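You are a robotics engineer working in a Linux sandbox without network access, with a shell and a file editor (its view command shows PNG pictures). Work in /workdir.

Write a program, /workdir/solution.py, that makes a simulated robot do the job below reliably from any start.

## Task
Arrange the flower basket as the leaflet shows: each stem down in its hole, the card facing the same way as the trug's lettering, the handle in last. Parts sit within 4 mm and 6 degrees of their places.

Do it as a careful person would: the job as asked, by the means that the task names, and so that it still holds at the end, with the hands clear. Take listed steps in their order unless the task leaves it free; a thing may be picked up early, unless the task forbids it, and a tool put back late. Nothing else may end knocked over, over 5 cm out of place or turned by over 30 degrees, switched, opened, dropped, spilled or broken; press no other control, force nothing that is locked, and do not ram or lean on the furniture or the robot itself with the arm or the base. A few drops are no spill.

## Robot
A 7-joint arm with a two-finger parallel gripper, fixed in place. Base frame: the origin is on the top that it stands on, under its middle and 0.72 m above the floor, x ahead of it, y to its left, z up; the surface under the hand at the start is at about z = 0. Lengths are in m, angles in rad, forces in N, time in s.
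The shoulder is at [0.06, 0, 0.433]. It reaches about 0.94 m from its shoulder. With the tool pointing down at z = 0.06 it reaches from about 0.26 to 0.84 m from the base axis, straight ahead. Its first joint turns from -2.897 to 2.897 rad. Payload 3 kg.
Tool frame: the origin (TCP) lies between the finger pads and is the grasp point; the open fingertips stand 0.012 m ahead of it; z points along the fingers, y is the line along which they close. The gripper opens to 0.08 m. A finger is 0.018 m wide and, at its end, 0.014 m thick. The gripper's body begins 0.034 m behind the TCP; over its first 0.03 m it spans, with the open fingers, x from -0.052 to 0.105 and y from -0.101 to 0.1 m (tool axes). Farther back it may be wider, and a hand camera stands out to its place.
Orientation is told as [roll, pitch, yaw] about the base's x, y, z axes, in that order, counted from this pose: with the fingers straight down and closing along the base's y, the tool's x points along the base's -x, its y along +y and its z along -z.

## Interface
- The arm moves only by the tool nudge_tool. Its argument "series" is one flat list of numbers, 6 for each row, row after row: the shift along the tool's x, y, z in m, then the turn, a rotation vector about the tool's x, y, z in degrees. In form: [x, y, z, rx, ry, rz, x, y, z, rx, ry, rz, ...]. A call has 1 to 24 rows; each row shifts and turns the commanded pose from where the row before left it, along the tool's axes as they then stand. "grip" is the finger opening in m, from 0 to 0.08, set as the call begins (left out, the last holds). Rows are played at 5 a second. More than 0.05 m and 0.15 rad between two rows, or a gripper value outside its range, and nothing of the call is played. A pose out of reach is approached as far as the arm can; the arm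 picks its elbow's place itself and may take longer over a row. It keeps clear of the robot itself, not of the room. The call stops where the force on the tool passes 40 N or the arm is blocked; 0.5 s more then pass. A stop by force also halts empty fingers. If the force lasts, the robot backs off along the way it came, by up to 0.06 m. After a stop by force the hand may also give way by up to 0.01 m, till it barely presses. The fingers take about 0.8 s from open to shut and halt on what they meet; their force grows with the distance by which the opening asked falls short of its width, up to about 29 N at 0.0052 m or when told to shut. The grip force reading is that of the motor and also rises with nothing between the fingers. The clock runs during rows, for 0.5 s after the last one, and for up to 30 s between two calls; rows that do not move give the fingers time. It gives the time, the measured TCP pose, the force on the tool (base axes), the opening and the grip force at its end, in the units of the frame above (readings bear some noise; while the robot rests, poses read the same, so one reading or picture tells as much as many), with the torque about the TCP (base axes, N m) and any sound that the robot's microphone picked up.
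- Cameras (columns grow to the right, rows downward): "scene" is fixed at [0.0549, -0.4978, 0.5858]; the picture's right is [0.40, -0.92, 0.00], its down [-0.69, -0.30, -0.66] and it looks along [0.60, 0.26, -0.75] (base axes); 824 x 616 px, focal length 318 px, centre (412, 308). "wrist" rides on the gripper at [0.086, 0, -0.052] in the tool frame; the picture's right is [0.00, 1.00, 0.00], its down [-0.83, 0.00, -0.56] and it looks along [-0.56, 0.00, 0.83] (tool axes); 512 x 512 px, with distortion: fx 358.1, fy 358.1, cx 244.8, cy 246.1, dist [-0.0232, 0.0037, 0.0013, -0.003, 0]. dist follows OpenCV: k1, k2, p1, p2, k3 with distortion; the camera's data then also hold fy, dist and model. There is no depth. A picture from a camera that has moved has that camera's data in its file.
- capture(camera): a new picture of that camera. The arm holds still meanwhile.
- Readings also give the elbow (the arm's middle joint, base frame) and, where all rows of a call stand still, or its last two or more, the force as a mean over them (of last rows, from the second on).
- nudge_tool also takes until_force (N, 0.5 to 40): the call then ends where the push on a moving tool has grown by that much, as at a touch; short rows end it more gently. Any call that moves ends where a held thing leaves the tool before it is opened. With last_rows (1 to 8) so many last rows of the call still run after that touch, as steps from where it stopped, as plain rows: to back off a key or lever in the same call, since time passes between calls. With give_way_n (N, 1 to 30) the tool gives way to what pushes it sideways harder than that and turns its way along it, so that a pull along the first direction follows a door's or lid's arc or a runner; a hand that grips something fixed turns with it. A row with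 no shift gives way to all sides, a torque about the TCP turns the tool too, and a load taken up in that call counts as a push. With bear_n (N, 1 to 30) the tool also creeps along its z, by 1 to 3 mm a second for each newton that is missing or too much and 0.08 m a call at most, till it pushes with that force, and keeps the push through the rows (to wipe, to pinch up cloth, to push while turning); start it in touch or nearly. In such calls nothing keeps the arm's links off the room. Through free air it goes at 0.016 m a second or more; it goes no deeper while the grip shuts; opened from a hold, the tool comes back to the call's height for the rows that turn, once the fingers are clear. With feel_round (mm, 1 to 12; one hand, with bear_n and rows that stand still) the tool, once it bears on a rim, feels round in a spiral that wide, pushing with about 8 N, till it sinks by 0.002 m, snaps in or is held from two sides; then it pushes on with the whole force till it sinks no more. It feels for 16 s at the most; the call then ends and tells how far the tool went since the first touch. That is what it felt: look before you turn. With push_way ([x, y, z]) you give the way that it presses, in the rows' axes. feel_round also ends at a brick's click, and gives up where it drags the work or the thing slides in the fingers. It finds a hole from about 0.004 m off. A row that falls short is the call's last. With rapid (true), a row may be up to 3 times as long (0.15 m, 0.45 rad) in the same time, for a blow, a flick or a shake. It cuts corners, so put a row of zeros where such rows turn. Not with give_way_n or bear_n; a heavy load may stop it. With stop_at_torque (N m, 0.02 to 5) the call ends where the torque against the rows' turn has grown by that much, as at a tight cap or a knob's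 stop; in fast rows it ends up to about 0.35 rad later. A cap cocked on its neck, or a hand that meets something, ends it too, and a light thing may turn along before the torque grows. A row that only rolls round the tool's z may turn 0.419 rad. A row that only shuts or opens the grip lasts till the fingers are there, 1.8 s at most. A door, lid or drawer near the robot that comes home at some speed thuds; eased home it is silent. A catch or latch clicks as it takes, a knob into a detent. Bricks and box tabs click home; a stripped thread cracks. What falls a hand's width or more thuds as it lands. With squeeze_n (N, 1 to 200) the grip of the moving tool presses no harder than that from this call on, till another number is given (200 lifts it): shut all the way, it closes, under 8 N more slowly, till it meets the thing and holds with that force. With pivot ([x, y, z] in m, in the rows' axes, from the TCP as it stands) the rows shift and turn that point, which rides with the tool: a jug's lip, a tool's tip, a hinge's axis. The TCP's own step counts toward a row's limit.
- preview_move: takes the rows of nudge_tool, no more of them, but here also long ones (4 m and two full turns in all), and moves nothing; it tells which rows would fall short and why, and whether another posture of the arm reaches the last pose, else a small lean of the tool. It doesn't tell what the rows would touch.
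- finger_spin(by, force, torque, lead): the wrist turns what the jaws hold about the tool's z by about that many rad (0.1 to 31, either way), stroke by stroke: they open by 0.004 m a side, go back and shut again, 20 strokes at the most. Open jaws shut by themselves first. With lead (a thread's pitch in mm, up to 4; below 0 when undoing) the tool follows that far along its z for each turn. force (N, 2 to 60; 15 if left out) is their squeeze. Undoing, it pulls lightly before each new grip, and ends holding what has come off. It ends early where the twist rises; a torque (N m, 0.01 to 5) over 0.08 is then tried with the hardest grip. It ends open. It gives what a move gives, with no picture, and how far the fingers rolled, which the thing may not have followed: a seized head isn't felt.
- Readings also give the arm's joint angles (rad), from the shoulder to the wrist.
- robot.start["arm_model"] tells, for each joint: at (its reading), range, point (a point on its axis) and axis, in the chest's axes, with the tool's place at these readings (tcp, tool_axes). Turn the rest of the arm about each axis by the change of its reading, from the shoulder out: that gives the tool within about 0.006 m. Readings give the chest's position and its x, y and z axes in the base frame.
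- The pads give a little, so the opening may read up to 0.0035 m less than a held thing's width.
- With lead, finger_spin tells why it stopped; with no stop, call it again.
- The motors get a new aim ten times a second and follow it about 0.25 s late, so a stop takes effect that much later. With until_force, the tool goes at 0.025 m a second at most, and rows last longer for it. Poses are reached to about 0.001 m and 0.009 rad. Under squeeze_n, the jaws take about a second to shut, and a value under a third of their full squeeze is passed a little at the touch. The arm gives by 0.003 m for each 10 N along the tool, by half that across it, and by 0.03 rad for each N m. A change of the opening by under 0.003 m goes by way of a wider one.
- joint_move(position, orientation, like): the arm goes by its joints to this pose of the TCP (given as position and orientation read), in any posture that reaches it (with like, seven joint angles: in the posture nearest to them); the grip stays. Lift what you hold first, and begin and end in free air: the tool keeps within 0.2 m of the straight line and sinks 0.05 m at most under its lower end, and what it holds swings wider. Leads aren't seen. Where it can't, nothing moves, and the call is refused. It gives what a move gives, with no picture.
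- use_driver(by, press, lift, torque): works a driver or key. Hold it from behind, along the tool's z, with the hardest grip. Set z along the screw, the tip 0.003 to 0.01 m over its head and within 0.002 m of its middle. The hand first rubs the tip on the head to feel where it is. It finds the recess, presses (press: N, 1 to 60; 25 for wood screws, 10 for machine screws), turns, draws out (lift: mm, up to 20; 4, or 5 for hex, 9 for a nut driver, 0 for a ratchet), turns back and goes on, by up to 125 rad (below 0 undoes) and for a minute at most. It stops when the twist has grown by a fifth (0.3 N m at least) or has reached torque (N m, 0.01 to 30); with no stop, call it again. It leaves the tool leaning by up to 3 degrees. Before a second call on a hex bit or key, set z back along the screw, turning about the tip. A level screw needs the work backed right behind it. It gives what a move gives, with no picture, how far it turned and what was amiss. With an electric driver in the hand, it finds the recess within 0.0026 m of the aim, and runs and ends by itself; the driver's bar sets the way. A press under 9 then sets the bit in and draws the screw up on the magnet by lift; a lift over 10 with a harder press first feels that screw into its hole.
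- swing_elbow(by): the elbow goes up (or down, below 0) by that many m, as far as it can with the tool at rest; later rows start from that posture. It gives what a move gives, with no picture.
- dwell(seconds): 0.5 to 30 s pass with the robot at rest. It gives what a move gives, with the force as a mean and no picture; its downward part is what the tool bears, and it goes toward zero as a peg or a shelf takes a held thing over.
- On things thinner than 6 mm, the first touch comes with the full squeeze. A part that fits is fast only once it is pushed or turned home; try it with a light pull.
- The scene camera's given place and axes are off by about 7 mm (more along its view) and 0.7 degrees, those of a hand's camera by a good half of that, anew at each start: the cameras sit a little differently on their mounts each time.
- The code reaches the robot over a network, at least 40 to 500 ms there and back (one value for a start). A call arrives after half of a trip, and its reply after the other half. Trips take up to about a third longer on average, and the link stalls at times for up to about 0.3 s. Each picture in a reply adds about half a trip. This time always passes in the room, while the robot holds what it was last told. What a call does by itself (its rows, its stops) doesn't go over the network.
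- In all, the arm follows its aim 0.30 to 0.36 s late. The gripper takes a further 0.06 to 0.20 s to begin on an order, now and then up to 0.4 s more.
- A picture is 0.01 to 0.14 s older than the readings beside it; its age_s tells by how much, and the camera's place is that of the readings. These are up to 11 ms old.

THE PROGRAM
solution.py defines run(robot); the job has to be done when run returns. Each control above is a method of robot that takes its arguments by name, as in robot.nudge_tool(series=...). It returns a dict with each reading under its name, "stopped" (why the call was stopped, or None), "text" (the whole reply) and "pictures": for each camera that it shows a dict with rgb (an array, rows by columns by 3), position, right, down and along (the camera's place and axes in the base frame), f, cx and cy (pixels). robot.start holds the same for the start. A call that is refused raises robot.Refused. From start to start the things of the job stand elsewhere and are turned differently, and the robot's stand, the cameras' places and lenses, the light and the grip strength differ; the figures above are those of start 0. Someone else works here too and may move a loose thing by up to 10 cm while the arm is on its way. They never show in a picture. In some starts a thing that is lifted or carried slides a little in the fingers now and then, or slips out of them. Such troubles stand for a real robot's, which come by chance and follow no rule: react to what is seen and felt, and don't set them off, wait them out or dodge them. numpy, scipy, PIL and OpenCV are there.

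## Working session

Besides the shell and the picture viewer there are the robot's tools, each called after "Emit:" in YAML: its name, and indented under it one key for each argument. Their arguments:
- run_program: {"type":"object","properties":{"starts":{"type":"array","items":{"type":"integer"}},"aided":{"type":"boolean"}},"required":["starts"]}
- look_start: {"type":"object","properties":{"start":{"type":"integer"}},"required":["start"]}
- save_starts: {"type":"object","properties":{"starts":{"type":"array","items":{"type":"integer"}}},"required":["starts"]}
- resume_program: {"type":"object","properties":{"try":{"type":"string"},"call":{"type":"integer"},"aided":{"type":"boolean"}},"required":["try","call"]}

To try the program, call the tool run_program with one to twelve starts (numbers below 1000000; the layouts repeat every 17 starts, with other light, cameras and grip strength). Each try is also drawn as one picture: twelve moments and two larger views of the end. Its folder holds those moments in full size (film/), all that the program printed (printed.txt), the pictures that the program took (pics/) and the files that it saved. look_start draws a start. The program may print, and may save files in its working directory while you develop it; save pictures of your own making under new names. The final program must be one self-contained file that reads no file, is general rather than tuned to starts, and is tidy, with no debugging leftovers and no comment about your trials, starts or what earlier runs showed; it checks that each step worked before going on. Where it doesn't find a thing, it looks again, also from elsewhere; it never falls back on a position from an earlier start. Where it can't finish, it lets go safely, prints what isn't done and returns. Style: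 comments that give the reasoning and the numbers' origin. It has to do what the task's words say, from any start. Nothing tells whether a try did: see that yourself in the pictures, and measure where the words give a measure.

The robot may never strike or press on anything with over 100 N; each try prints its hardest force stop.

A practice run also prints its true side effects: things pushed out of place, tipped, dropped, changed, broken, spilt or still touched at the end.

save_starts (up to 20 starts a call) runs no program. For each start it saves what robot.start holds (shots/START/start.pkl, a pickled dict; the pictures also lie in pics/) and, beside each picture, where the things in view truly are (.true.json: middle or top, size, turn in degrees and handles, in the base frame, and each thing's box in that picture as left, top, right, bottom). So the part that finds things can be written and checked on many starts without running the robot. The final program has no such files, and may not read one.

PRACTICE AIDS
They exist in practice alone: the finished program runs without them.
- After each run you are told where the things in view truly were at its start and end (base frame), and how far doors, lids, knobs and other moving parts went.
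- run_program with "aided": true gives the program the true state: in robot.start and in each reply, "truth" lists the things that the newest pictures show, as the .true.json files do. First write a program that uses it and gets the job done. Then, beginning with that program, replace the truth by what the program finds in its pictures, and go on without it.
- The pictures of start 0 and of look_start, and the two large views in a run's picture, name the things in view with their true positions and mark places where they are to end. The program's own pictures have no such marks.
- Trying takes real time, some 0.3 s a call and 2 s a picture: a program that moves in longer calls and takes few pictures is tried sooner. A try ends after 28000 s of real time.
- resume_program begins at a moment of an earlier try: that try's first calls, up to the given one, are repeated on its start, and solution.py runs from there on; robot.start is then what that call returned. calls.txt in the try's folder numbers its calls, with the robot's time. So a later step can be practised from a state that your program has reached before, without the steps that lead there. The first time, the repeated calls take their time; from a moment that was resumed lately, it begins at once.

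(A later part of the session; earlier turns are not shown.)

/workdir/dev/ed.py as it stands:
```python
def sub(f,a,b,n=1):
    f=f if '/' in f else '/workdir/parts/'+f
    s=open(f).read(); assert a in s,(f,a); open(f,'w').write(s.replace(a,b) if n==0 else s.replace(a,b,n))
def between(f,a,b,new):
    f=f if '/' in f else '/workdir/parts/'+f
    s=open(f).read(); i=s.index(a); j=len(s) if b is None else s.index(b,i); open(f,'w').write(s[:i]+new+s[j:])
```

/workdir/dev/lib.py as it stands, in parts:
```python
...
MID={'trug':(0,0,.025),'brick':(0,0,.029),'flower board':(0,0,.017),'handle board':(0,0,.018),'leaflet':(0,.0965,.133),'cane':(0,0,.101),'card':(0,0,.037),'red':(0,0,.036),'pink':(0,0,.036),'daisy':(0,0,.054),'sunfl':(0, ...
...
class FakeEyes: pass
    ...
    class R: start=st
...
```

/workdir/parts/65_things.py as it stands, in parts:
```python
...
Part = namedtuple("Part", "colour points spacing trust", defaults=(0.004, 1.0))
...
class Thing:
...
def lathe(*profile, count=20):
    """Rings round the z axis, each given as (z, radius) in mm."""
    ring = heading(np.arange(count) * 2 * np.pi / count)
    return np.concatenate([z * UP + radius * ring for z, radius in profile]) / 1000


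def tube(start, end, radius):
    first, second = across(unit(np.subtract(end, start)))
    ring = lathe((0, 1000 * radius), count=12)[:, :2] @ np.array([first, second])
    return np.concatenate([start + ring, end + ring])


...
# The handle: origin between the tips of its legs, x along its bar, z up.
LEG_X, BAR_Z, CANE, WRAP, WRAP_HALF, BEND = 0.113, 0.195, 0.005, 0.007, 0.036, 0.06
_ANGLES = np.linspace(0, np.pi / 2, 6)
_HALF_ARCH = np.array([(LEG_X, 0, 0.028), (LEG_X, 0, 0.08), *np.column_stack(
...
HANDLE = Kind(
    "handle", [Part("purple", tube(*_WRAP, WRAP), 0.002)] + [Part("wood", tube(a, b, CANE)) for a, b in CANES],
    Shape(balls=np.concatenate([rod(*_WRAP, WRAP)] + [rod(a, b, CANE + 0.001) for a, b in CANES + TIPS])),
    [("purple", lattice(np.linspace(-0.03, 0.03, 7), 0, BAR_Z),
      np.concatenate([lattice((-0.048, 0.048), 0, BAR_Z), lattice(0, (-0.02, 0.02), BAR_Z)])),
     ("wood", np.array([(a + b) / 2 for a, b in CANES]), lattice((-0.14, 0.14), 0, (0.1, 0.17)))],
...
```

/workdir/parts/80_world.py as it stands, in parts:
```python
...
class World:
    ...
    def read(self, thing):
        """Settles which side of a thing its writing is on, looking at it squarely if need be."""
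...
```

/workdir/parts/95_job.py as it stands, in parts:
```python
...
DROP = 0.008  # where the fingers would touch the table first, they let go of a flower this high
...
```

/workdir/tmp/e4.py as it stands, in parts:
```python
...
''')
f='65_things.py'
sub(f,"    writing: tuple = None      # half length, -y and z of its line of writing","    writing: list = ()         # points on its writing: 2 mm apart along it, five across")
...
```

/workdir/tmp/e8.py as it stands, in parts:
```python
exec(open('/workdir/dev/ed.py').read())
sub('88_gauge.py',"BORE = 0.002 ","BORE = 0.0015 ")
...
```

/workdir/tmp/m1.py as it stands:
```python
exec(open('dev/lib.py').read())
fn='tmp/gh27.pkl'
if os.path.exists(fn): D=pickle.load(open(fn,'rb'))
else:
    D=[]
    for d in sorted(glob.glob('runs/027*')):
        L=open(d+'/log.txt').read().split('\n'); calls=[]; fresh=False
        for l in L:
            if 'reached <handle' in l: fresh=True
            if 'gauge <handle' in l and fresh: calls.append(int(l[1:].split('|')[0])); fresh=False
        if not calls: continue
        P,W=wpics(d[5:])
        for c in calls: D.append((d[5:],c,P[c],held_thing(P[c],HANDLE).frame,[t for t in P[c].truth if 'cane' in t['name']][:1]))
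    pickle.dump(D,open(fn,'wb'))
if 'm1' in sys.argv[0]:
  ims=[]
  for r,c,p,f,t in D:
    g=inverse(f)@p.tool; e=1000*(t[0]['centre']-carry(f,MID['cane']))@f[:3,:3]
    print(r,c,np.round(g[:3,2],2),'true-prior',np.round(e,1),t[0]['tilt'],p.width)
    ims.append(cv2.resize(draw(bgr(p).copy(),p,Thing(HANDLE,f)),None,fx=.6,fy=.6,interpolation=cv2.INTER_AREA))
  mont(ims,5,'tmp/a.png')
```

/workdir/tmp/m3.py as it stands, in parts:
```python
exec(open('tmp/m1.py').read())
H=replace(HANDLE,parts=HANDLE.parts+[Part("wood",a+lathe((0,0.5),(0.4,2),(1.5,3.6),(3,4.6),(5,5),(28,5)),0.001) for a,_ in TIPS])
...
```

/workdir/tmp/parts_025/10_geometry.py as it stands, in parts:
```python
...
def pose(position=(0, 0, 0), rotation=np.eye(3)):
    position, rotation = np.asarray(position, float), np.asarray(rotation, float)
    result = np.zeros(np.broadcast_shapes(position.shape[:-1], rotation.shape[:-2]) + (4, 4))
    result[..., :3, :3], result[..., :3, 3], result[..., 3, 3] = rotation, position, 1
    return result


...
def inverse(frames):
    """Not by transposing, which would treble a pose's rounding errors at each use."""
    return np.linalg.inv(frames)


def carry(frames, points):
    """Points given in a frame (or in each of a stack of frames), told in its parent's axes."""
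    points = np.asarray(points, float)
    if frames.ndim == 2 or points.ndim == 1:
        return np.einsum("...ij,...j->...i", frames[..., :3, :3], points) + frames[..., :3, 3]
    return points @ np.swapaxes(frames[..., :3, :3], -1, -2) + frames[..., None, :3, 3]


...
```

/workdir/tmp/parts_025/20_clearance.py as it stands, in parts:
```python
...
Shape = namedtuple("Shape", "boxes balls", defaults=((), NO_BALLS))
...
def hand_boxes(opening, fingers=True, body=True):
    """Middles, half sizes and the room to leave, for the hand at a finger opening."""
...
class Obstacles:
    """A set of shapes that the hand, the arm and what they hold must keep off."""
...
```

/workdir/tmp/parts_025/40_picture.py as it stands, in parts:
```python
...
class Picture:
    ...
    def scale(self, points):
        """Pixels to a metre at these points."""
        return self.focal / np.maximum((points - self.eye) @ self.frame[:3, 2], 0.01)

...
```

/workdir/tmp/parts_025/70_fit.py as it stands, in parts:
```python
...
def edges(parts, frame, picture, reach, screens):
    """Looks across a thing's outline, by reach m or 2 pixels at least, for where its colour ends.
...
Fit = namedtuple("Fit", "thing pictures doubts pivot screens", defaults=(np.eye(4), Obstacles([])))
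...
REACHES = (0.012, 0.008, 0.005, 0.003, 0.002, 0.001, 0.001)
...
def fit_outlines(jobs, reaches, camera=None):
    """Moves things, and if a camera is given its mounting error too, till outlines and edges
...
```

```bash
cd /workdir; export OMP_NUM_THREADS=1; cat > tmp/m4.py <<'E'
exec(open('tmp/m1.py').read())
def model(cane=0.005,bend=0.06,n=5,wrap=0.007,wh=0.036,barz=0.195,trust=1.0,legx=0.113):
    A=np.linspace(0,np.pi/2,n+1)
    H=np.array([(legx,0,0.007),(legx,0,0.08),*np.column_stack([legx-bend+bend*np.cos(A),0*A,barz-bend+bend*np.sin(A)]),(wh,0,barz)])
    C=[(a*(s,1,1),b*(s,1,1)) for s in(-1,1) for a,b in zip(H,H[1:])]
    return replace(HANDLE,parts=[Part("purple",tube((-wh,0,barz),(wh,0,barz),wrap),0.002,trust)]+[Part("wood",tube(a,b,cane),0.004,trust if a[2]>0.1 else 1) for a,b in C]+[Part("wood",(s*legx,0,0)+lathe((0,0.5),(0.5,2),(1.6,3.5),(3.2,4.5),(5,4.7)),0.0005) for s in(-1,1)])
def test(**k):
    K=model(**k); E=[];F=[];R=[]
    for r,c,p,f,t in D:
        g=inverse(f)@p.tool
        m,h,_=hand_boxes(p.width,body=False); fingers=Obstacles([Shape(list(zip(p.tool@pose(m),h)))]); p.clear[:]=255
        pivot=pose((0,0,BAR_Z),g[:3,:3]); th=Thing(K,f)
        for _ in range(2): mt,=fit_outlines([Fit(th,[p],(0.001,0.0005,0.002,0.03,0.05,0.03),pivot,fingers)],REACHES[3:])
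        pts,sl,off,su=edges(K.parts,th.frame,p,0.002,fingers); R.append(np.minimum(np.abs(off[su>0]/p.scale(pts)[su>0]),0.001).mean())
        e=1000*(carry(th.frame,MID['cane'])-t[0]['centre'])@f[:3,:3]; e[1]*=np.sign(g[1,2]); E.append(e); F.append(mt.found)
    E=np.array(E); L=np.array([abs((inverse(f)@p.tool)[0,2])<0.1 for r,c,p,f,t in D])
    print(k,'found %.3f res %.3f'%(np.mean(F),1000*np.mean(R)),'lean0',E[L].mean(0).round(2),E[L].std(0).round(2),'lean15',E[~L].mean(0).round(2),E[~L].std(0).round(2),flush=True)
if 'm4' in sys.argv[0]:
  for k in eval(sys.argv[1]): test(**k)
E
timeout 550 python3 -W ignore tmp/m4.py "[{},dict(cane=.0045),dict(cane=.0045,bend=.055),dict(cane=.0045,bend=.05),dict(cane=.0045,bend=.065),dict(cane=.0045,n=4),dict(cane=.0045,n=6),dict(cane=.0045,wrap=.0074),dict(cane=.0045,wrap=.0066),dict(cane=.0045,wh=.035),dict(cane=.0045,trust=.1)]"
```

```text
{} found 0.808 res 0.241 lean0 [-0.87 -0.13  0.19] [0.37 0.47 0.35] lean15 [-0.26 -0.39  0.77] [0.37 0.32 0.48]
{'cane': 0.0045} found 0.693 res 0.363 lean0 [-2.39 -1.52  1.4 ] [1.1  0.72 0.64] lean15 [-0.17 -1.09  1.75] [0.75 0.81 0.75]
{'cane': 0.0045, 'bend': 0.055} found 0.679 res 0.374 lean0 [-0.98 -2.08  1.4 ] [0.97 0.58 0.61] lean15 [ 0.7  -2.    2.11] [1.26 0.69 0.72]
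{'cane': 0.0045, 'bend': 0.05} found 0.626 res 0.410 lean0 [ 0.71 -2.48  1.37] [1.11 0.57 0.74] lean15 [ 0.71 -1.22  1.69] [1.44 0.85 0.91]
{'cane': 0.0045, 'bend': 0.065} found 0.663 res 0.366 lean0 [-3.73 -1.06  0.99] [2.26 1.01 0.77] lean15 [-1.23 -0.73  1.68] [1.23 0.87 0.52]
{'cane': 0.0045, 'n': 4} found 0.691 res 0.365 lean0 [-2.02 -1.16  1.16] [0.83 0.65 0.65] lean15 [-0.57 -1.05  1.57] [1.44 1.13 0.72]
{'cane': 0.0045, 'n': 6} found 0.683 res 0.356 lean0 [-2.95 -1.98  1.7 ] [1.25 0.74 0.83] lean15 [-0.11 -1.3   1.9 ] [1.4  1.04 0.73]
{'cane': 0.0045, 'wrap': 0.0074} found 0.699 res 0.358 lean0 [-1.54 -1.15  0.47] [1.66 0.94 0.9 ] lean15 [ 0.14 -0.22  0.07] [0.77 0.62 0.64]
{'cane': 0.0045, 'wrap': 0.0066} found 0.644 res 0.399 lean0 [-2.78 -1.88  2.13] [1.46 0.91 0.73] lean15 [ 0.09 -1.62  2.99] [0.63 0.99 1.09]
{'cane': 0.0045, 'wh': 0.035} found 0.698 res 0.361 lean0 [-2.4  -1.53  1.39] [1.21 0.73 0.6 ] lean15 [-0.07 -1.11  1.81] [0.66 0.82 0.78]
{'cane': 0.0045, 'trust': 0.1} found 0.674 res 0.390 lean0 [-0.71 -0.75  0.63] [0.76 0.68 0.36] lean15 [0.01 0.05 0.23] [0.61 0.45 0.44]
```

```bash
cd /workdir; export OMP_NUM_THREADS=1; timeout 550 python3 -W ignore tmp/m4.py "[dict(wrap=.0074),dict(wrap=.0074,trust=.2),dict(wrap=.0072,n=4),dict(wrap=.0072,n=6),dict(wrap=.0072,bend=.058),dict(wrap=.0072,wh=.035),dict(wrap=.0072,wh=.035,trust=.2),dict(wrap=.0072,wh=.035,n=4,trust=.2)]"
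```

```text
{'wrap': 0.0074} found 0.790 res 0.211 lean0 [-0.46  0.18 -0.35] [0.48 0.51 0.35] lean15 [-0.15  0.13 -0.2 ] [0.47 0.33 0.62]
{'wrap': 0.0074, 'trust': 0.2} found 0.797 res 0.215 lean0 [-0.33  0.12 -0.29] [0.49 0.57 0.42] lean15 [-0.01 -0.02 -0.08] [0.51 0.41 0.53]
{'wrap': 0.0072, 'n': 4} found 0.791 res 0.239 lean0 [-0.67  0.13 -0.06] [0.51 0.44 0.41] lean15 [-0.47 -0.21  0.55] [0.43 0.42 0.66]
{'wrap': 0.0072, 'n': 6} found 0.798 res 0.209 lean0 [-0.24  0.03 -0.12] [0.38 0.52 0.32] lean15 [-0.04 -0.2   0.35] [0.34 0.35 0.61]
{'wrap': 0.0072, 'bend': 0.058} found 0.802 res 0.221 lean0 [ 0.07 -0.16 -0.11] [0.46 0.58 0.28] lean15 [ 0.3  -0.34  0.29] [0.33 0.31 0.66]
{'wrap': 0.0072, 'wh': 0.035} found 0.810 res 0.219 lean0 [-0.78 -0.   -0.05] [0.39 0.45 0.32] lean15 [-0.3  -0.12  0.34] [0.33 0.35 0.61]
{'wrap': 0.0072, 'wh': 0.035, 'trust': 0.2} found 0.801 res 0.224 lean0 [-0.44  0.04 -0.14] [0.42 0.58 0.4 ] lean15 [-0.01 -0.07  0.04] [0.47 0.4  0.48]
{'wrap': 0.0072, 'wh': 0.035, 'n': 4, 'trust': 0.2} found 0.793 res 0.239 lean0 [-0.35  0.17 -0.19] [0.45 0.55 0.42] lean15 [-0.08 -0.07  0.06] [0.54 0.44 0.51]
```

```bash
cd /workdir; cat > tmp/e.py <<'E'
exec(open('/workdir/dev/ed.py').read())
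sub('65_things.py','0.113, 0.195, 0.005, 0.007, 0.036, 0.06','0.113, 0.195, 0.005, 0.0072, 0.035, 0.06')
sub('65_things.py','np.linspace(0, np.pi / 2, 6)','np.linspace(0, np.pi / 2, 7)')
E
python3 tmp/e.py; cat parts/80_world.py
```

```text
# ---------------------------------------------------------------------------------------------
# The world: finding the things, and keeping track of them.
# ---------------------------------------------------------------------------------------------

FLOWERS = (SUNFLOWER, DAISY, DAISY, RED_ROSE, RED_ROSE, PINK_ROSE, PINK_ROSE, LAVENDER, LAVENDER)
PARTS = (BRICK, HANDLE, CARD, *FLOWERS)
CARRIERS = (TRUG, RACK, BOARD, BRICK)
HOMES = {HANDLE: (0, 0.07, BOARD_TOP), CARD: (0, 0.023, BOARD_TOP)}  # on the handle board
ARM_REACH = 1.0    # nothing farther from the base than this can be picked up
NEAR = 0.38        # a picture from within this shows a thing to about 1 mm


def note(*words):
    pass


def off_stand(places):
    return (norm(places) < ARM_REACH + 0.1) & (Obstacles([STAND]).point_gap(places) > 0)


class World:
    """What is known of the room and of the things in it, and the looking that finds it out."""

    def __init__(self, arm, eyes):
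        self.arm, self.eyes = arm, eyes
        self.things, self.walls = [], Shape()
        self.held = None    # the thing in the hand, which is not among the others
        self.unseen = 0.27  # how high things not yet found may be: at first, the leaflet

    def all_of(self, *kinds):
        return [thing for thing in self.things if thing.kind in kinds]

    def one(self, kind):
        if not self.all_of(kind):
            raise Trouble(f"the {kind.name} was not found")
        return self.all_of(kind)[0]

    def home(self, kind):
        """The frame of the handle or the card in its blocks."""
        return self.one(BOARD).frame @ pose(HOMES[kind])

    def obstacles(self, *without):
        return Obstacles([slab(0), self.walls] + self.screens(*without).shapes)

    def vacant(self, *without):
        """A test for places that are over the table and in no known thing."""
        things, walls = self.screens(*without), Obstacles([self.walls])
        anchors = np.array([thing.anchor for thing in self.things if thing not in without])
        # The room's walls are drawn inward to be safe, so a thing may seem to be a little in one.
        return lambda places: (norm(places) < ARM_REACH) & (things.point_gap(places) > 0.003) \
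            & (walls.point_gap(places * (1, 1, 0)) > -0.03) & (norm(places[:, None] - anchors).min(1) > 0.016)

    # -- Looking -------------------------------------------------------------------------------

    def screens(self, *without):
        """What may stand between the camera and a thing."""
        return Obstacles([STAND] + [thing.shape() for thing in self.things if thing not in without])

    def look(self, target, directions, costs, distances):
        return self.eyes.look(target, directions, costs, distances, self.obstacles(), self.unseen)

    def sweep(self, cells, views, distance):
        """Looks till the cells of GROUND have each been seen from so many directions."""
        spots = GROUND[::3, ::3][cells[::3, ::3]] + 0.015 * UP
        spots = spots[(norm(spots) < ARM_REACH) & (Obstacles([STAND]).point_gap(spots) > 0.02)]
        nearness = np.exp(-0.5 * (norm(spots[:, None] - spots) / (0.22 * distance)) ** 2)
        hopeless, directions = np.zeros(len(spots), bool), cone(0, 0.25, 0.5, 0.7)

        def lacking():
            count, first = np.zeros(len(spots)), np.zeros((len(spots), 3))
            for picture in self.eyes.pictures:
                way = picture.eye - spots
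                new = picture.shows(picture.pixels(spots)) & (norm(way) < 1.45 * distance) \
                    & (unit(way)[:, 2] > 0.6) & ((unit(way) * first).sum(1) < 0.95)
                first[new & (count == 0)] = unit(way)[new & (count == 0)]
                count += new
            return np.maximum(views - count, 0) * ~hopeless, first

        lack, first = lacking()
        while (nearness @ lack).max(initial=0) > 5:
            best = (nearness @ lack * (lack > 0)).argmax()
            costs = 0.8 * (1 - directions[:, 2]) + 2 * (directions @ first[best] > 0.9)
            costs += 3 * self.screens().hides(spots[best] + directions, spots[best][None])[:, 0]
            self.look(spots[best], directions, costs, distance * np.array([1, 1.15, 1.3]))
            before, (lack, first) = lack, lacking()
            note("sweep", spots[best], before.sum(), lack.sum())
            if nearness[best] @ lack > 0.7 * nearness[best] @ before:
                hopeless |= nearness[best] > 0.4
                lack[hopeless] = 0

    def near_views(self, thing, count=2):
        """Pictures of a thing from near and from different sides; it takes those that are lacking."""
        middle, screens, points = thing.middle, self.screens(thing), thing.points
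        probes = carry(thing.frame, np.concatenate([inner for _, inner, _ in thing.kind.marks])[::2])

        def awkward(directions):
            own = directions @ thing.frame[:3, :3]
            return own ** 2 @ thing.kind.end_on + 0.5 * (thing.kind is CARD) * own[:, 1] + 0.8 * (1 - directions[:, 2]) \
                + 4 * screens.hides(middle + 0.3 * directions, probes).mean(1)

        def repeated(directions, pictures):
            """A stem's slant shows only in views from different sides of it."""
            axis = thing.frame[:3, 2] * (thing.kind in FLOWERS)
            off_axis = np.eye(3) - 0.7 * np.outer(axis, axis)
            return sum((ramp(unit(directions @ off_axis) @ unit(off_axis @ (each.eye - middle)), 0.85, 0.12)
                        for each in pictures), 0)

        directions, views = cone(0, 0.3, 0.55, 0.8, 1.0), []
        costs = awkward(directions)
        for picture in showing(self.eyes.pictures, middle, NEAR):
            direction = unit(picture.eye - middle)
            if awkward(direction[None]) < costs.min() + 0.5 and repeated(direction, views) < 0.5 \
                    and picture.shows(picture.pixels(points)).mean() > 0.9:
                views.append(picture)
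        for _ in range(count - len(views)):
            picture = self.look(middle, directions, costs + 3 * repeated(directions, views), (0.26, 0.31, 0.37))
            views += [picture] if picture else []
        return views

    # -- Finding -------------------------------------------------------------------------------

    def fit(self, thing, pictures, doubts, reaches, pivot=None):
        """Fits a thing's outline, by default about its anchor, knowing what boxes may hide it."""
        boxes = Obstacles(Shape(other.shape().boxes) for other in self.things if other is not thing)
        pivot = pose(thing.kind.anchor[1]) if pivot is None else pivot
        return fit_outlines([Fit(thing, pictures, doubts, pivot, boxes)], reaches)[0]

    def stances(self, kind, frame):
        """How a thing that is roughly at a frame may stand or lie: each a frame and its doubts."""
        (x, y, z), yaw = carry(frame, kind.anchor[1]), yaw_of(frame)
        if kind in FLOWERS and abs(frame[2, 2]) < 0.45:
            head, floors = carry(frame, np.mean(kind.drum[:2]) * UP), (0, BOARD_TOP)
            frames = [lying(kind, head, np.arctan2(frame[1, 2], frame[0, 2]), floor, tip_floor)
                      for floor in floors for tip_floor in floors + (None,) * (kind in ROSES)]
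            return [(each, (0.0004, 0.01, 0.01, 0.15, 0.005, 0.01)) for each in frames
                    if abs(carry(each, kind.anchor[1])[2] - z) < 0.006 and abs(each - frame)[2, 3] < 0.009]
        if frame[2, 2] < 0.7:
            return []
        if kind in HOMES:
            home = pose(self.home(kind)[:3, 3], spin(yaw * UP))
            near = norm(Thing(kind, home).anchor - (x, y, z)) < 0.02
            return [(home, (0.0005, 0.0005, 0.0002, 0.03, 0.03, 0.2))] if near else []
        if kind in FLOWERS:
            return [(flat_pose(x, y, yaw, BOARD_TOP), (0.005, 0.005, 0.0002, 0.03, 0.03, 0.01))]
        return [(flat_pose(x, y, yaw, z), FLAT) for z in (0, BOARD_TOP, TRUG_FLOOR)]

    def settle(self, thing, views):
        """Sets a thing's frame to what fits some near pictures best: the frame that it has, or
        one that a search close by comes up with. Tells whether that fits well."""
        kind, before, vacant = thing.kind, thing.frame, self.vacant(thing)
        found = search(kind, views, lambda places: vacant(places) & (norm(places - thing.anchor) < 0.05))
        frames = [before] + [each.frame for _, each in found[:2]]
        frames = [frame if frame[:3, 0] @ before[:3, 0] > 0 else frame @ HALF_TURN for frame in frames]
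        trials = []

        def attempt(frame, doubts, pivot, bonus):
            thing.frame = frame
            match = self.fit(thing, views, doubts, REACHES[2:] if kind.anchor[2] else REACHES, pivot)
            fit = score(kind, thing.frame, views)
            trials.append(((match.found - 0.3) * match.in_view + 0.2 * fit + bonus, match.found, fit, thing.frame))

        for frame in frames:
            attempt(frame, LOOSE, None, 0)
        # Two pictures fix a height or a tilt less well than a hole or the table does, so a
        # stance wins a tie; and what is upright at its block can only be standing in it.
        for frame in before, max(trials, key=lambda trial: trial[0])[-1]:
            for stance in self.stances(kind, frame):
                attempt(*stance, np.eye(4), 0.3 if kind in HOMES else 0.08)
        _, found, fit, thing.frame = max(trials, key=lambda trial: trial[0])
        note("settle", thing, len(views), fit, found, np.round([t[0] for t in trials], 2))
        # Real things show over half of their outline; look-alikes in the prints under a third.
        return found > 0.45 and (fit > 0.25 or kind in HOMES and gap_between(thing.frame, self.home(kind))[0] < 0.003)

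    def confirm(self, thing):
        """Looks at a thing from near, and sets its frame; tells whether it is there."""
        for _ in range(2):
            views, before = self.near_views(thing), Thing(thing.kind, thing.frame)
            good = len(views) > 1 and self.settle(thing, views)
            # The views were chosen for the first guess; if that was far off, choose again.
            if not good or norm(before.anchor - thing.anchor) < 0.03 and before.frame[:3, 2] @ thing.frame[:3, 2] > 0.8:
                break
        return good and (thing.kind is not CARD or self.read(thing))

    def read(self, thing):
        """Settles which side of a thing its writing is on, looking at it squarely if need be."""
        directions, screens = cone(0, 0.3, 0.55, 0.8, 1.0, 1.15), self.screens(thing)
        for side in (1, -1):
            if tell_front(thing, self.eyes.pictures, screens):
                return True
            hidden = screens.hides(thing.anchor + directions, thing.anchor[None])[:, 0]
            self.look(thing.anchor, directions, 4 * (side * directions @ thing.frame[:3, 1] + hidden), (0.24, 0.3))
        return tell_front(thing, self.eyes.pictures, screens)

    def missing(self):
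        """The kinds of the basket's parts whose places are not known, one for each part."""
        known = Counter(thing.kind for thing in self.things + [self.held] if thing)
        return list((Counter(PARTS) - known).elements())

    def find(self, kind):
        """Searches the pictures so far for the missing things of a kind."""
        guesses = [(1, Thing(kind, self.home(kind)))] if kind in HOMES else []
        guesses += search(kind, self.eyes.pictures, self.vacant())
        note("guesses", kind.name, *[fit for fit, _ in guesses])
        for fit, guess in guesses[:5]:
            if kind in self.missing() and fit > 0.3 and self.vacant()(guess.anchor[None])[0] \
                    and self.confirm(guess) and self.vacant()(guess.anchor[None])[0]:
                self.things.append(guess)

    def around(self, points, margin):
        """The cells of GROUND within a margin of some points, and inside the room."""
        ground = GROUND + 0.015 * UP
        near = np.min([norm(ground[..., :2] - point[:2]) for point in points], 0) < margin
        return near & (Obstacles([self.walls]).point_gap(ground) > -0.02)

    # -- The first survey ----------------------------------------------------------------------

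    def survey(self):
        self._find_room()
        self._calibrate()
        self._find_parts()

    def _find_room(self):
        """From high up and from over the things only, finds the big things and the walls."""
        hand = carry(self.arm.tool, lattice((-0.06, 0.11), (-0.104, 0.104), 0))
        inside = np.concatenate([hand, 0.25 * heading(np.arange(12) * np.pi / 6)])
        ground = np.zeros(GROUND.shape[:2], bool)
        # The arm hides part of the table from the scene camera, so that looks again each round.
        for turn, margin in enumerate((3, 12, 24, 40)):
            scene = self.eyes.overview()
            ground |= coloured_ground(scene)
            self.walls = fence(np.concatenate([GROUND[ground], inside]))
            self.sweep(cv2.dilate(ground.astype(np.uint8), disc(margin)) > 0, 1, 0.48)
            if turn and self._place_big_things():
                corners = np.concatenate([thing.points for thing in self.things])
                self.walls = room(self.one(LEAFLET).frame, corners, self.eyes.pictures + [scene])
                return
        raise Trouble("the trug, the boards and the leaflet were not all found")

    def _big_things(self, find, count, level):
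        """The best few things that a search finds. If too few of them score over a level, it first
        looks at those of the likeliest ones that no picture shows whole."""
        pictures, found, directions = self.eyes.pictures, find(), cone(0, 0.25, 0.5, 0.7)
        if sum(fit > level for fit, _ in found) < count:
            for fit, thing in found[:count + 1]:
                marks = carry(thing.frame, np.concatenate([points for _, *both in thing.kind.marks for points in both]))
                if fit > 0.2 and max(each.shows(each.pixels(marks)).mean() for each in pictures) < 0.95:
                    self.look(thing.anchor, directions, 0.8 * (1 - directions[:, 2]), (0.48, 0.55, 0.62))
            found = find()
        things = [thing for fit, thing in found[:count] if fit > level]
        for thing in things:
            self.fit(thing, showing(pictures, thing.points)[:6], FLAT, (0.015, 0.008, 0.004))
        note("big", *things, *[fit for fit, _ in found])
        return things

    def _place_big_things(self):
        """Tells whether the trug, both boards and the leaflet are all found. Seen whole, each
        scores over 0.75; a blue tray next door scores up to 0.65 as a trug."""
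        pictures, self.things = self.eyes.pictures, []
        self.things += self._big_things(lambda: search(TRUG, pictures, off_stand), 1, 0.72)
        boards = self._big_things(lambda: search(RACK, pictures, off_stand), 2, 0.6)
        self.things += [board for board in boards if tell_board(board, pictures) > 0.15]
        if not all(self.all_of(kind) for kind in (TRUG, RACK, BOARD)):
            return False
        others = np.array([thing.middle for thing in self.things] + [np.zeros(3)])
        self.things += self._big_things(lambda: search_leaflet(pictures, others), 1, 0.5)
        return bool(self.all_of(LEAFLET))

    def _calibrate(self):
        """The trug's sharp edges, seen from all round, show how the camera sits on the hand."""
        trug = self.one(TRUG)
        # Till they are seen, the handle and the card are taken to stand in their blocks, where
        # they are most in the way. Of the rest, a lavender in the rack is highest.
        self.things += [Thing(kind, self.home(kind)) for kind in HOMES]
        self.unseen, directions = 0.16, cone(0, 0.25, 0.5, 0.75, 0.95)
        hidden = self.screens(trug).hides(trug.anchor + directions, trug.points).mean(1)
        for wish in unit([(0, -1, 1), (0, 0, 1), (0, 1, 1), (1, 0, 1.5), (-1, 0, 1.5)]):
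            costs = 6 * (1 - directions @ trug.frame[:3, :3] @ wish) + 3 * hidden
            self.look(trug.anchor, directions, costs, (0.28, 0.34))
        match, = fit_outlines([Fit(trug, showing(self.eyes.pictures, trug.anchor), FLAT)], REACHES, self.eyes.wrist)
        note("calibrated", trug, match.found, self.eyes.wrist.error[:3, 3], turn_of(self.eyes.wrist.error[:3, :3]))
        if match.found < 0.4 or not self.read(trug):
            raise Trouble("the trug and its lettering could not be made out")

    def _find_parts(self):
        """From afar a board may be 2 cm off, so each is found again once it has been seen from near."""
        rack, board = self.one(RACK), self.one(BOARD)
        for each in rack, board:
            self.follow(each)
        for thing in self.all_of(*HOMES):
            self.near_views(thing)
        self.follow(board)
        for thing in self.all_of(*HOMES):
            if not self.confirm(thing):
                self.things.remove(thing)
        middles = np.vstack([points for thing in self.all_of(TRUG, RACK) for points in (thing.points, thing.middle)])
        self.sweep(self.around(middles, 0.13), 2, 0.36)
        self.follow(rack)
        self._find_missing(middles, (0.13, 0.25, 0.45))

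    def _find_missing(self, points, margins):
        """Searches ever farther round some points till all the basket's parts are known."""
        for margin in margins:
            if not self.missing():
                break
            self.sweep(self.around(points, margin), 2, 0.36)
            for kind in dict.fromkeys(self.missing()):
                self.find(kind)
        self.unseen = 0.08

    # -- Keeping track -------------------------------------------------------------------------

    def riders(self, base):
        """The things that stand or lie on another."""
        half, back = base.kind.shape.boxes[0][1], inverse(base.frame)
        places = [(thing, carry(back, thing.frame[:3, 3])) for thing in self.things]
        return [thing for thing, at in places if at[2] > 0.005 and (np.abs(at[:2]) < half[:2]).all()]

    def move(self, thing, frame):
        change = frame @ inverse(thing.frame)
        for each in [thing] + (self.riders(thing) if thing.kind in CARRIERS else []):
            each.frame = change @ each.frame

    def in_trug(self, thing):
        x, y, z = carry(inverse(self.one(TRUG).frame), thing.frame[:3, 3])
        return thing.upright and abs(x) < 0.1 and abs(y) < 0.03 and 0.005 < z < 0.06

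    def present(self, thing, pictures):
        """Whether a thing's colour is at its place, as far as some pictures show that."""
        points, screens = carry(thing.frame, thing.kind.marks[0][1]), self.screens(thing)
        fits = []
        for picture in pictures:
            pixels = picture.pixels(points)
            pixels = pixels[picture.shows(pixels) & ~screens.hides(picture.eye[None], points)[0]]
            fits += list(sum(picture.sample(picture.mask(colour), pixels) for colour in thing.kind.anchor[0]))
        note("present", thing, len(fits), len(points), np.mean(fits or [0]))
        # A daisy's petals, the most open of all, cover about half of their ring.
        return len(fits) < len(points) / 2 or np.mean(fits) > 0.2

    def stays(self, thing, pictures):
        """Whether some pictures show a thing at its place, or too little to say otherwise. Its
        frame takes up a small change."""
        if thing.kind in FLOWERS and self.in_trug(thing):
            return self.present(thing, pictures)  # its green stem does not show against the brick
        if thing.kind in CARRIERS:
            doubts, pivot = (0.001, 0.001, 1e-5, 1e-5, 1e-5, 0.015), np.eye(4)
        elif thing.upright:  # in a hole it can only lean and turn
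            doubts, pivot = (0.0005, 0.0005, 0.0005, 0.02, 0.02, 0.05), np.eye(4)
        else:
            doubts = (0.002, 0.002, 0.0005, 0.01, 0.01, 0.04)
            pivot = inverse(thing.frame) @ pose(thing.anchor)
        seen = Thing(thing.kind, thing.frame)
        match, = fit_outlines([Fit(seen, pictures, doubts, pivot, self.screens(thing))], REACHES[2:])
        change = norm(seen.points - thing.points).max()
        note("stays", thing, seen, len(pictures), *match, change)
        if match.found > 0.4 and change < 0.008:
            self.move(thing, seen.frame)
        # Among flowers the card's outline is hard to follow, and it has little room to move.
        if thing.kind is CARD and self.in_trug(thing) and any(map(self.in_trug, self.all_of(*FLOWERS))):
            return match.found > 0.17 or match.in_view < 0.15 or self.present(thing, pictures)
        # Where a thing has gone, up to 12 % of its outline finds an edge by chance; of the card's a third.
        return match.found > (0.35 if thing.kind is CARD else 0.17) and change < 0.008 or match.in_view < 0.15

    def follow(self, thing):
        """Finds a trug or a board anew near its place, and takes along what is on it."""
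        found = search(thing.kind, self.eyes.pictures, lambda at: (norm(at - thing.anchor) < 0.16) & off_stand(at))
        guesses = [Thing(thing.kind, thing.frame)] + [guess for _, guess in found[:2]]
        views = showing(self.eyes.pictures, thing.anchor)[:6]
        fits = [fit_outlines([Fit(guess, views, FLAT)], REACHES)[0].found for guess in guesses]
        frame = guesses[np.argmax(fits)].frame
        note("follow", thing, *guesses, *fits)
        self.move(thing, frame if frame[:3, 0] @ thing.frame[:3, 0] > 0 else frame @ HALF_TURN)

    def review(self, place):
        """Looks afresh round a place where something was amiss, and finds what has moved or fallen."""
        self.eyes.pictures.clear()
        self.unseen = 0.22  # the handle's height
        self.sweep(self.around(place[None], 0.16), 2, 0.38)
        for thing in sorted(self.things, key=lambda each: CARRIERS.index(each.kind) if each.kind in CARRIERS else 9):
            views = showing(self.eyes.pictures, thing.anchor, 0.55)[:4]
            if thing.kind is not LEAFLET and norm((thing.middle - place)[:2]) < 0.25 and len(views) > 1 \
                    and not self.stays(thing, views) \
                    and not (self.in_trug(thing) and self.stays(thing, self.near_views(thing))):
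                if thing.kind in PARTS:
                    self.things.remove(thing)
                else:
                    self.follow(thing)
        self.unseen = 0.22 if HANDLE in self.missing() else 0.16
        self._find_missing(place[None], (0.16, 0.3, 0.5))
```

```bash
cd /workdir; cat parts/72_search.py
```

```text
# ---------------------------------------------------------------------------------------------
# Searching pictures for a kind of thing.
# ---------------------------------------------------------------------------------------------


def evidence(pictures, colour, points):
    """How well points fit a colour, over the pictures that show them; near ones count more."""
    total, count = np.zeros(points.shape[:-1]), np.zeros(points.shape[:-1])
    for picture in pictures:
        pixels = picture.pixels(points)
        weight = picture.sample(picture.clear, pixels) * np.minimum(picture.scale(points) / 700, 2)
        total += weight * picture.sample(picture.mask(colour), pixels)
        count += weight
    # What one picture alone shows is less sure than what several agree on.
    return (total + 0.05) / (count + 0.25)


def score(kind, frames, pictures):
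    """Near 1 for a pose that fits the pictures well; near 0 if any of the marks does not."""
    total = 1.0
    for colour, inner, outer in kind.marks:
        fit = evidence(pictures, colour, carry(frames, np.concatenate([inner, outer])))
        spilt = fit[..., len(inner):].sum(-1) / max(len(outer), 1)
        total *= np.maximum(fit[..., :len(inner)].mean(-1) - spilt, 0) + 0.02
    return total ** (1 / len(kind.marks))


def showing(pictures, points, within=0.9):
    """The pictures that have a point, or any of several, in view: nearest first."""
    middle = np.reshape(points, (-1, 3)).mean(0)
    near = [each for each in pictures if each.shows(each.pixels(points)).any() and norm(each.eye - middle) < within]
    return sorted(near, key=lambda each: norm(each.eye - middle))


def climb(kind, frame, pictures):
    """The best pose near a frame and its score, by random trials in ever smaller steps."""
    chance, anchor = np.random.default_rng(0), pose(kind.anchor[1])
    steps = (0.003,) * 3 + (0.06,) * 3 if kind.anchor[2] else (0.006, 0.006, 0, 0, 0, 0.04)
    for size in (1, 1, 0.7, 0.5, 0.35, 0.25):
        trials = chance.normal(size=(120, 6)) * steps * size
        trials[0] = 0
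        frames = frame @ anchor @ pose(trials[:, :3], spin(trials[:, 3:])) @ inverse(anchor)
        scores = score(kind, frames, pictures)
        frame = frames[scores.argmax()]
    return scores.max(), frame


def blob_seeds(kind, pictures, possible):
    """Places where several pictures agree on a patch of the anchor's colour and size."""
    colours, anchor, radius = kind.anchor
    heights, found = np.arange(0.005, anchor[2] + 0.06, 0.005), [np.zeros((0, 3))]
    for picture, colour in itertools.product(pictures, colours):
        patches = cv2.morphologyEx(picture.mask(colour) & picture.clear, cv2.MORPH_CLOSE, disc(2))
        _, _, stats, middles = cv2.connectedComponentsWithStats((patches > 127).astype(np.uint8))
        for area, ray in zip(stats[1:, 4], picture.rays(middles[1:])):
            if ray[2] < -0.3 and area > 12:
                places = picture.eye + ray * ((heights - picture.eye[2]) / ray[2])[:, None]
                size = area / (np.pi * (radius * picture.scale(places)) ** 2)
                found.append(places[(size > 0.04) & (size < 5)])
    places = np.concatenate(found)
    places = places[possible(places)]
    probes = places[:, None] + np.concatenate([0.3 * radius * cone(1.5, count=4), 2.2 * radius * cone(1.5, count=8)])
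    fit = sum(evidence(pictures, colour, probes) for colour in colours)
    # Something of the same colour may lie close by on one side.
    return best_apart(places, fit[:, :4].mean(1) - np.sort(fit[:, 4:])[:, :6].mean(1), 0.2, 0.022, 14)


def best_apart(places, scores, level, apart, most):
    """The best-scoring places, no two of them nearer than apart."""
    chosen, scores = [], scores.copy()
    while len(chosen) < most and scores.max(initial=0) > level:
        chosen.append(places[scores.argmax()])
        scores[norm(places - chosen[-1]) < apart] = 0
    return chosen


def search(kind, pictures, possible):
    """Things of a kind that the pictures show, each with its score, best first."""
    colours, anchor, radius = kind.anchor
    if radius:
        groups = [seed[None] for seed in blob_seeds(kind, pictures, possible)]
    else:
        # A big thing stands flat: try it on every second cell that has its colour on it or next to it.
        places = GROUND + anchor[2] * UP
        coloured = ndimage.binary_dilation(sum(evidence(pictures, colour, places) for colour in colours) > 0.5)
        places = places[::2, ::2][coloured[::2, ::2]]
        places = places[possible(places)]
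        if not len(places):
            return []
        rough = replace(kind, marks=[(colour, inner[::2], outer[::2]) for colour, inner, outer in kind.marks])
        scores = np.max([score(rough, pose(places - turn @ anchor, turn), pictures)
                         for turn in kind.turns[::2]], 0)
        groups = [places[norm(places - seed) < 0.03] for seed in best_apart(places, scores, 0.2, 0.06, 5)]
    found = []
    for places in groups:
        near = showing(pictures, places[0] if radius else places[0] + 0.1 * cone(np.pi / 2))[:6]
        frames = pose(places[:, None] - kind.turns @ anchor, kind.turns).reshape(-1, 4, 4)
        frames = frames[frames[:, 2, 3] > -0.006]
        if near and len(frames):
            fit, frame = climb(kind, frames[score(kind, frames, near).argmax()], near)
            found.append((fit, Thing(kind, frame)))
    chosen = []
    for fit, thing in sorted(found, key=lambda each: -each[0]):
        if all(norm(thing.anchor - other.anchor) > 1.5 * (radius or 0.08) for _, other in chosen):
            chosen.append((fit, thing))
    return chosen


def search_leaflet(pictures, others):
    """The leaflet's likeliest pose and its score. It has the other things just in front of it, the
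    first of them within 0.5 m. Only its margin is blank, so it takes every cell to find it."""
    near = GROUND[norm(GROUND - others[0]) < 0.5]
    places = near[evidence(pictures, "pale", near + 0.01 * UP) > 0.3]
    frames = pose(places[:, None], LEAFLET.turns).reshape(-1, 4, 4)
    frames = frames[(carry(inverse(frames), others)[..., 1] < 0).all(1)]
    if not len(frames):
        return []
    fit, frame = climb(LEAFLET, frames[score(LEAFLET, frames, pictures).argmax()], pictures)
    return [(fit, Thing(LEAFLET, frame))]


def tell_board(board, pictures):
    """Settles which board it is and which way round: rails and blocks are of a redder wood."""
    grid = lattice(np.linspace(-0.13, 0.13, 27), np.linspace(-0.09, 0.09, 37), 0.032)
    red, count = np.zeros(len(grid)), np.full(len(grid), 1e-6)
    for picture in showing(pictures, board.frame[:3, 3], 0.65):
        pixels = picture.pixels(carry(board.frame, grid))
        r, g, b = picture.sample(picture.balanced(), pixels).T
        weight = picture.shows(pixels) * picture.sample(picture.mask("wood"), pixels)
        red += weight * np.clip((r - g) / np.maximum(r - b, 1e-3), 0, 1)
        count += weight
    seen = count > 0.5
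    red = red[seen] / count[seen] - np.mean(red[seen] / count[seen])
    fits = []
    for kind, turn in itertools.product((RACK, BOARD), (np.eye(4), HALF_TURN)):
        raised = Obstacles([Thing(kind, turn).shape()]).point_gap(grid[seen]) < 0
        fits.append((unit(red) @ unit(raised - raised.mean()), kind, board.frame @ turn))
    fit, board.kind, board.frame = max(fits, key=lambda each: each[0])
    return fit


def inked(kind, colours):
    """How surely the colours along a kind's line of writing (steps x rows x 3) show it: -0.5 to 1."""
    if kind is CARD:
        # Its print is more purple than its paper by 10 % or more; its back is even within 3 %.
        paper, ink = np.percentile(np.log(colours + 0.02) @ (0.5, -1, 0.5), (40, 92))
        return np.clip((ink - paper - 0.06) / 0.04, -0.5, 1)
    # From step to step along the trug's letters the red changes by 7 % or more, on its back by
    # under 3 %. Glare washes the red out last; where it has, a side that looks blank tells nothing.
    red = colours[..., 0]
    change = np.median(np.abs(np.diff(np.log(red + 0.1), axis=0)).max(1))
    return np.clip((change - 0.045) / 0.03, -0.5 * (np.median(red) < 0.85), 1)


def tell_front(thing, pictures, screens):
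    """Turns a thing's frame so that its writing is on the -y side, if the pictures settle that;
    tells whether they do. It takes 550 pixels to the metre to show the writing."""
    votes = 0
    for sign, frame in ((1, thing.frame), (-1, thing.frame @ HALF_TURN)):
        points = carry(frame, thing.kind.writing)
        for picture in pictures:
            pixels = picture.pixels(points)
            facing = -frame[:3, 1] @ unit(picture.eye - points[0]) * picture.scale(points[0])
            if facing > 550 and picture.shows(pixels).all() and screens.hides(picture.eye[None], points).mean() < 0.1:
                colours = picture.sample(cv2.GaussianBlur(picture.rgb, (0, 0), 0.7), pixels)
                votes += sign * inked(thing.kind, colours.reshape(-1, 5, 3))
    note("front", thing, votes)
    if votes < -0.4:
        thing.frame = thing.frame @ HALF_TURN
    return abs(votes) > 0.4
```

```bash
cd /workdir; for k in 4 11; do grep -n -A400 "EXP DROP" runs/027_start$k/log.txt | grep "DROP\|guesses\|settle\|MISHAP\|RESULT" | head -14 | cut -c1-220; done; cat tmp/k4.py; cat tmp/d53.py | head -30
```

```text
80:[93|179|10] EXP DROP [-0.0008 -0.0185  0.159 ]
81-[95|182|10] MISHAP the card slipped out
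92-[100|189|11] guesses card 1 0.765 0.596 0.533 0.487 0.32 0.25 0.235 0.234 0.23 0.228
96-[108|204|12] settle <card [ 0.74  -0.357  0.045] z[ 0. -0.  1.] FALSE? dtilt-3 dyaw25.1> 2 0.14 0.0191 [-0.12  0.1   0.1 ]
100-[113|214|13] settle <card [0.576 0.163 0.119] z[ 0.27 -0.96 -0.05] FALSE? dtilt90 dyaw69.9> 2 0.216 0.176 [-0.14 -0.05]
104-[118|223|14] settle <card [0.683 0.034 0.058] z[-0.2  -0.39  0.9 ] FALSE? dtilt23 dyaw9.8> 2 0.173 0.263 [0.01]
107-[120|227|14] settle <card [ 0.539 -0.098  0.091] z[-0.16 -0.05  0.99] err[ 0.5  0.7 11.6] dtilt7 dyaw1.4> 2 0.428 0.392 [0.17 0.15]
108-[120|227|14] settle <card [0.685 0.029 0.066] z[-0.2  -0.32  0.93] FALSE? dtilt19 dyaw-157.5> 2 0.228 0.217 [-0.11 -0.02]
112-[122|230|15] guesses card 1 0.789 0.766 0.699 0.364 0.347 0.242 0.23 0.227 0.209 0.128 0.121
114-[125|235|15] settle <card [ 0.74  -0.357  0.045] z[-0. -0.  1.] FALSE? dtilt-3 dyaw22.7> 2 0.139 0.0577 [-0.08  0.12  0.13]
118-[132|246|16] settle <card [0.312 0.123 0.033] z[0.05 0.03 1.  ] FALSE? dtilt0 dyaw99.4> 2 0.519 0.338 [-0.05  0.02  0.13]
121-[134|248|17] settle <card [0.291 0.076 0.104] z[-0.7  -0.57  0.43] FALSE? dtilt61 dyaw-173.3> 2 0.361 0.148 [-0.19 -0.08 -0.11]
125-[140|262|17] settle <card [0.269 0.04  0.105] z[ 0.52 -0.51  0.69] FALSE? dtilt44 dyaw97.2> 2 0.1 0.06 [-0.22]
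126-[140|262|18] settle <card [0.666 0.038 0.061] z[-0.16 -0.96  0.24] FALSE? dtilt73 dyaw44.7> 2 0.232 0.117 [-0.1]
111:[86|216|14] EXP DROP [ 0.0002 -0.0162  0.1609]
112-[88|219|14] MISHAP the card slipped out
132-[100|242|16] guesses card 1 0.803 0.72 0.542 0.509 0.424 0.368 0.356 0.355 0.353 0.321 0.3 0.133
137-[106|257|17] settle <card [ 0.309 -0.323  0.045] z[ 0.02 -0.01  1.  ] FALSE? dtilt-1 dyaw18.2> 2 0.139 0.153 [-0.06  0.21  0.19]
141-[115|275|18] settle <card [0.6   0.13  0.028] z[0.48 0.14 0.86] FALSE? dtilt27 dyaw67.0> 2 0.637 0.333 [-0.02  0.15  0.11]
144-[120|286|20] settle <card [ 0.675 -0.068  0.081] z[-0.03  0.31  0.95] FALSE? dtilt15 dyaw-39.3> 2 0.356 0.352 [-0.13  0.1 ]
148-[124|295|20] settle <card [ 0.419 -0.002  0.088] z[-0.13  0.07  0.99] err[-0.6  1.1  9.3] dtilt6 dyaw-178.3> 2 0.124 0.384 [ 0.1   0.01 -0.12]
155-[129|307|21] guesses card 1 0.418 0.392 0.389 0.388 0.383 0.351 0.343 0.244 0.123
160-[134|316|22] settle <card [ 0.308 -0.322  0.045] z[-0. -0.  1.] FALSE? dtilt-3 dyaw16.1> 2 0.139 0.0728 [-0.1   0.14  0.13]
161-[134|316|22] settle <card [ 0.536 -0.159  0.065] z[-0.99  0.15 -0.04] FALSE? dtilt89 dyaw35.3> 2 0.303 0.0765 [-0.13]
172-[147|362|29] settle <card [-0.273  0.077  0.087] z[0.51 0.6  0.62] FALSE? dtilt49 dyaw-89.6> 2 0.148 0.216 [-0.25 -0.05 -0.2 ]
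173-[147|362|29] settle <card [-0.313  0.132  0.058] z[-0.01 -0.12  0.99] FALSE? dtilt4 dyaw-113.0> 2 0.192 0.112 [-0.23 -0.15 -0.2 ]
200-[183|463|36] guesses card 1 0.567 0.548 0.429 0.424 0.406 0.393 0.324 0.267 0.149 0.115 0.114
204-[190|482|37] settle <card [ 0.309 -0.323  0.045] z[ 0.03 -0.01  1.  ] FALSE? dtilt-1 dyaw16.0> 2 0.139 0.213 [-0.05  0.26  0.24]
exec(open('dev/lib.py').read())
ims=[]
for run,name in (('027_start13','card'),('027_start3','card'),('027_start4','card'),('027_start2','brick')):
    P,W=wpics(run); t=[t for t in W['truth'] if name in t['name']][0]; c=np.array(t['centre']); print(run,t['centre'],t['tilt'])
    ps=[p for p in P.values() if any(name in u['name'] and norm(c-u['centre'])<0.003 for u in p.truth)]
    for p in showing(ps,c)[:2]: ims.append(crop(bgr(p),p.pixels(c),150,1.1))
mont(ims,4,'tmp/a.png')
exec(open('dev/lib.py').read())
def job_of(w):
    j=Job.__new__(Job); j.world=w; j.arm=w.arm; j.basket=Basket(w); j.failed=[]; j.laid=Counter(); return j
if __name__=='__main__' and 'd53' in sys.argv[0]:
  w=rworld('019_start53','end.pkl'); arm=w.arm; th=w.one(BRICK); ob=w.obstacles(th); job=job_of(w)
  h,m=job.any_pick(th,ob,True); print(h,m)
  w.things.remove(th)
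  for k in (BRICK,CARD,HANDLE):
    t0=time.process_time(); g,c=job.resting_places(k); hh=h if k is BRICK else HOLDS[k][0]; s=best_setting(arm,k,g,c,hh.tool,hh.width,ob); print(k.name,len(g),np.sort(c)[:4],s and (s.cost,(s.stops[1]@inverse(hh.tool))[:3,2:]),time.process_time()-t0)
  for r in sorted(glob.glob('runs/019*/world.pkl')):
    w=rworld(r.split('/')[1]); w.things.remove(w.one(BRICK)); g,c=job_of(w).resting_places(BRICK); print(r,len(g),c.min(initial=9))
```

```bash
cd /workdir; for f in runs/01[2-9]*/log.txt runs/02[0-7]*/log.txt; do n=$(grep -c "gripped" $f); s=$(grep -B3 "MISHAP.*slipped" $f | grep -v "EXP DROP" | grep MISHAP | sed 's/MISHAP the //; s/ slipped out//' | tr '\n' ' '); d=$(grep -c "EXP DROP" $f); [ -n "$s" ] && echo "${f:5:13} picks=$n drops=$d $s"; done; ls -d runs/01[2-9]*/ runs/02[0-7]*/ | wc -l
```

```text
013_start2/lo picks=5 drops=0 [11|34|19] brick [28|76|31] brick 
013_start7/lo picks=5 drops=0 [101|232|57] pink rose [117|265|67] pink rose 
013_start9/lo picks=4 drops=0 [133|351|98] red rose 
014_start35/l picks=3 drops=0 [176|426|127] card 
015_start11/l picks=4 drops=0 [45|123|21] card 
015_start12/l picks=2 drops=0 [58|153|30] handle 
016_start0/lo picks=6 drops=0 [10|17|4] red rose 0.0195 4 [104|211|33] red rose 0.017 6 [150|303|46] pink rose 0.0195 4 
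016_start1/lo picks=4 drops=0 [32|64|8] pink rose 0.0195 8 
016_start11/l picks=6 drops=0 [32|75|9] pink rose 0.0195 4 [111|256|29] pink rose 0.017 6 
016_start3/lo picks=7 drops=0 [71|163|20] red rose 0.0195 4 [112|254|32] red rose 0.0195 8 
016_start4/lo picks=7 drops=0 [148|313|38] pink rose 0.015 14 
016_start5/lo picks=8 drops=0 [35|76|11] red rose 0.0195 4 
016_start7/lo picks=7 drops=0 [38|81|11] red rose 0.0195 8 [58|115|16] red rose 0.015 8 [79|154|21] red rose 0.017 6 [119|227|31] red rose 0.0195 4 [154|295|39] red rose 0.0195 8 
017_start38/l picks=10 drops=0 [470|1077|195] daisy 
017_start48/l picks=18 drops=0 [309|727|149] red rose 
017_start49/l picks=3 drops=0 [179|437|149] pink rose 
017_start50/l picks=21 drops=0 [412|916|211] daisy 
018_start5/lo picks=3 drops=0 [36|78|15] pink rose 200 
019_start51/l picks=2 drops=0 [325|663|136] card 
019_start54/l picks=2 drops=0 [108|310|215] brick 
025_start76/l picks=18 drops=0 [94|182|30] brick [167|352|57] pink rose 
025_start77/l picks=4 drops=0 [170|446|96] card 
025_start81/l picks=19 drops=0 [237|500|56] red rose 
027_start0/lo picks=4 drops=1 [88|150|10] card 
027_start1/lo picks=7 drops=1 [166|373|30] card 
027_start11/l picks=4 drops=1 [88|219|14] card 
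027_start13/l picks=4 drops=1 [87|224|122] card 
027_start2/lo picks=3 drops=0 [59|118|11] brick 
027_start3/lo picks=8 drops=1 [92|224|15] card 
027_start4/lo picks=4 drops=1 [95|182|10] card 
027_start5/lo picks=5 drops=1 [85|180|17] card 
027_start8/lo picks=7 drops=1 [91|178|16] card 
027_start83/l picks=5 drops=1 [152|297|24] card 
110
```

```bash
cd /workdir; export OMP_NUM_THREADS=1; python3 -W ignore tmp/k4.py
```

```text
027_start13 [0.334, -0.155, 0.011] 90
027_start3 [0.308, 0.284, 0.003] 90
027_start4 [0.539, -0.099, 0.079] 3
027_start2 [0.583, -0.108, 0.029] 0
```

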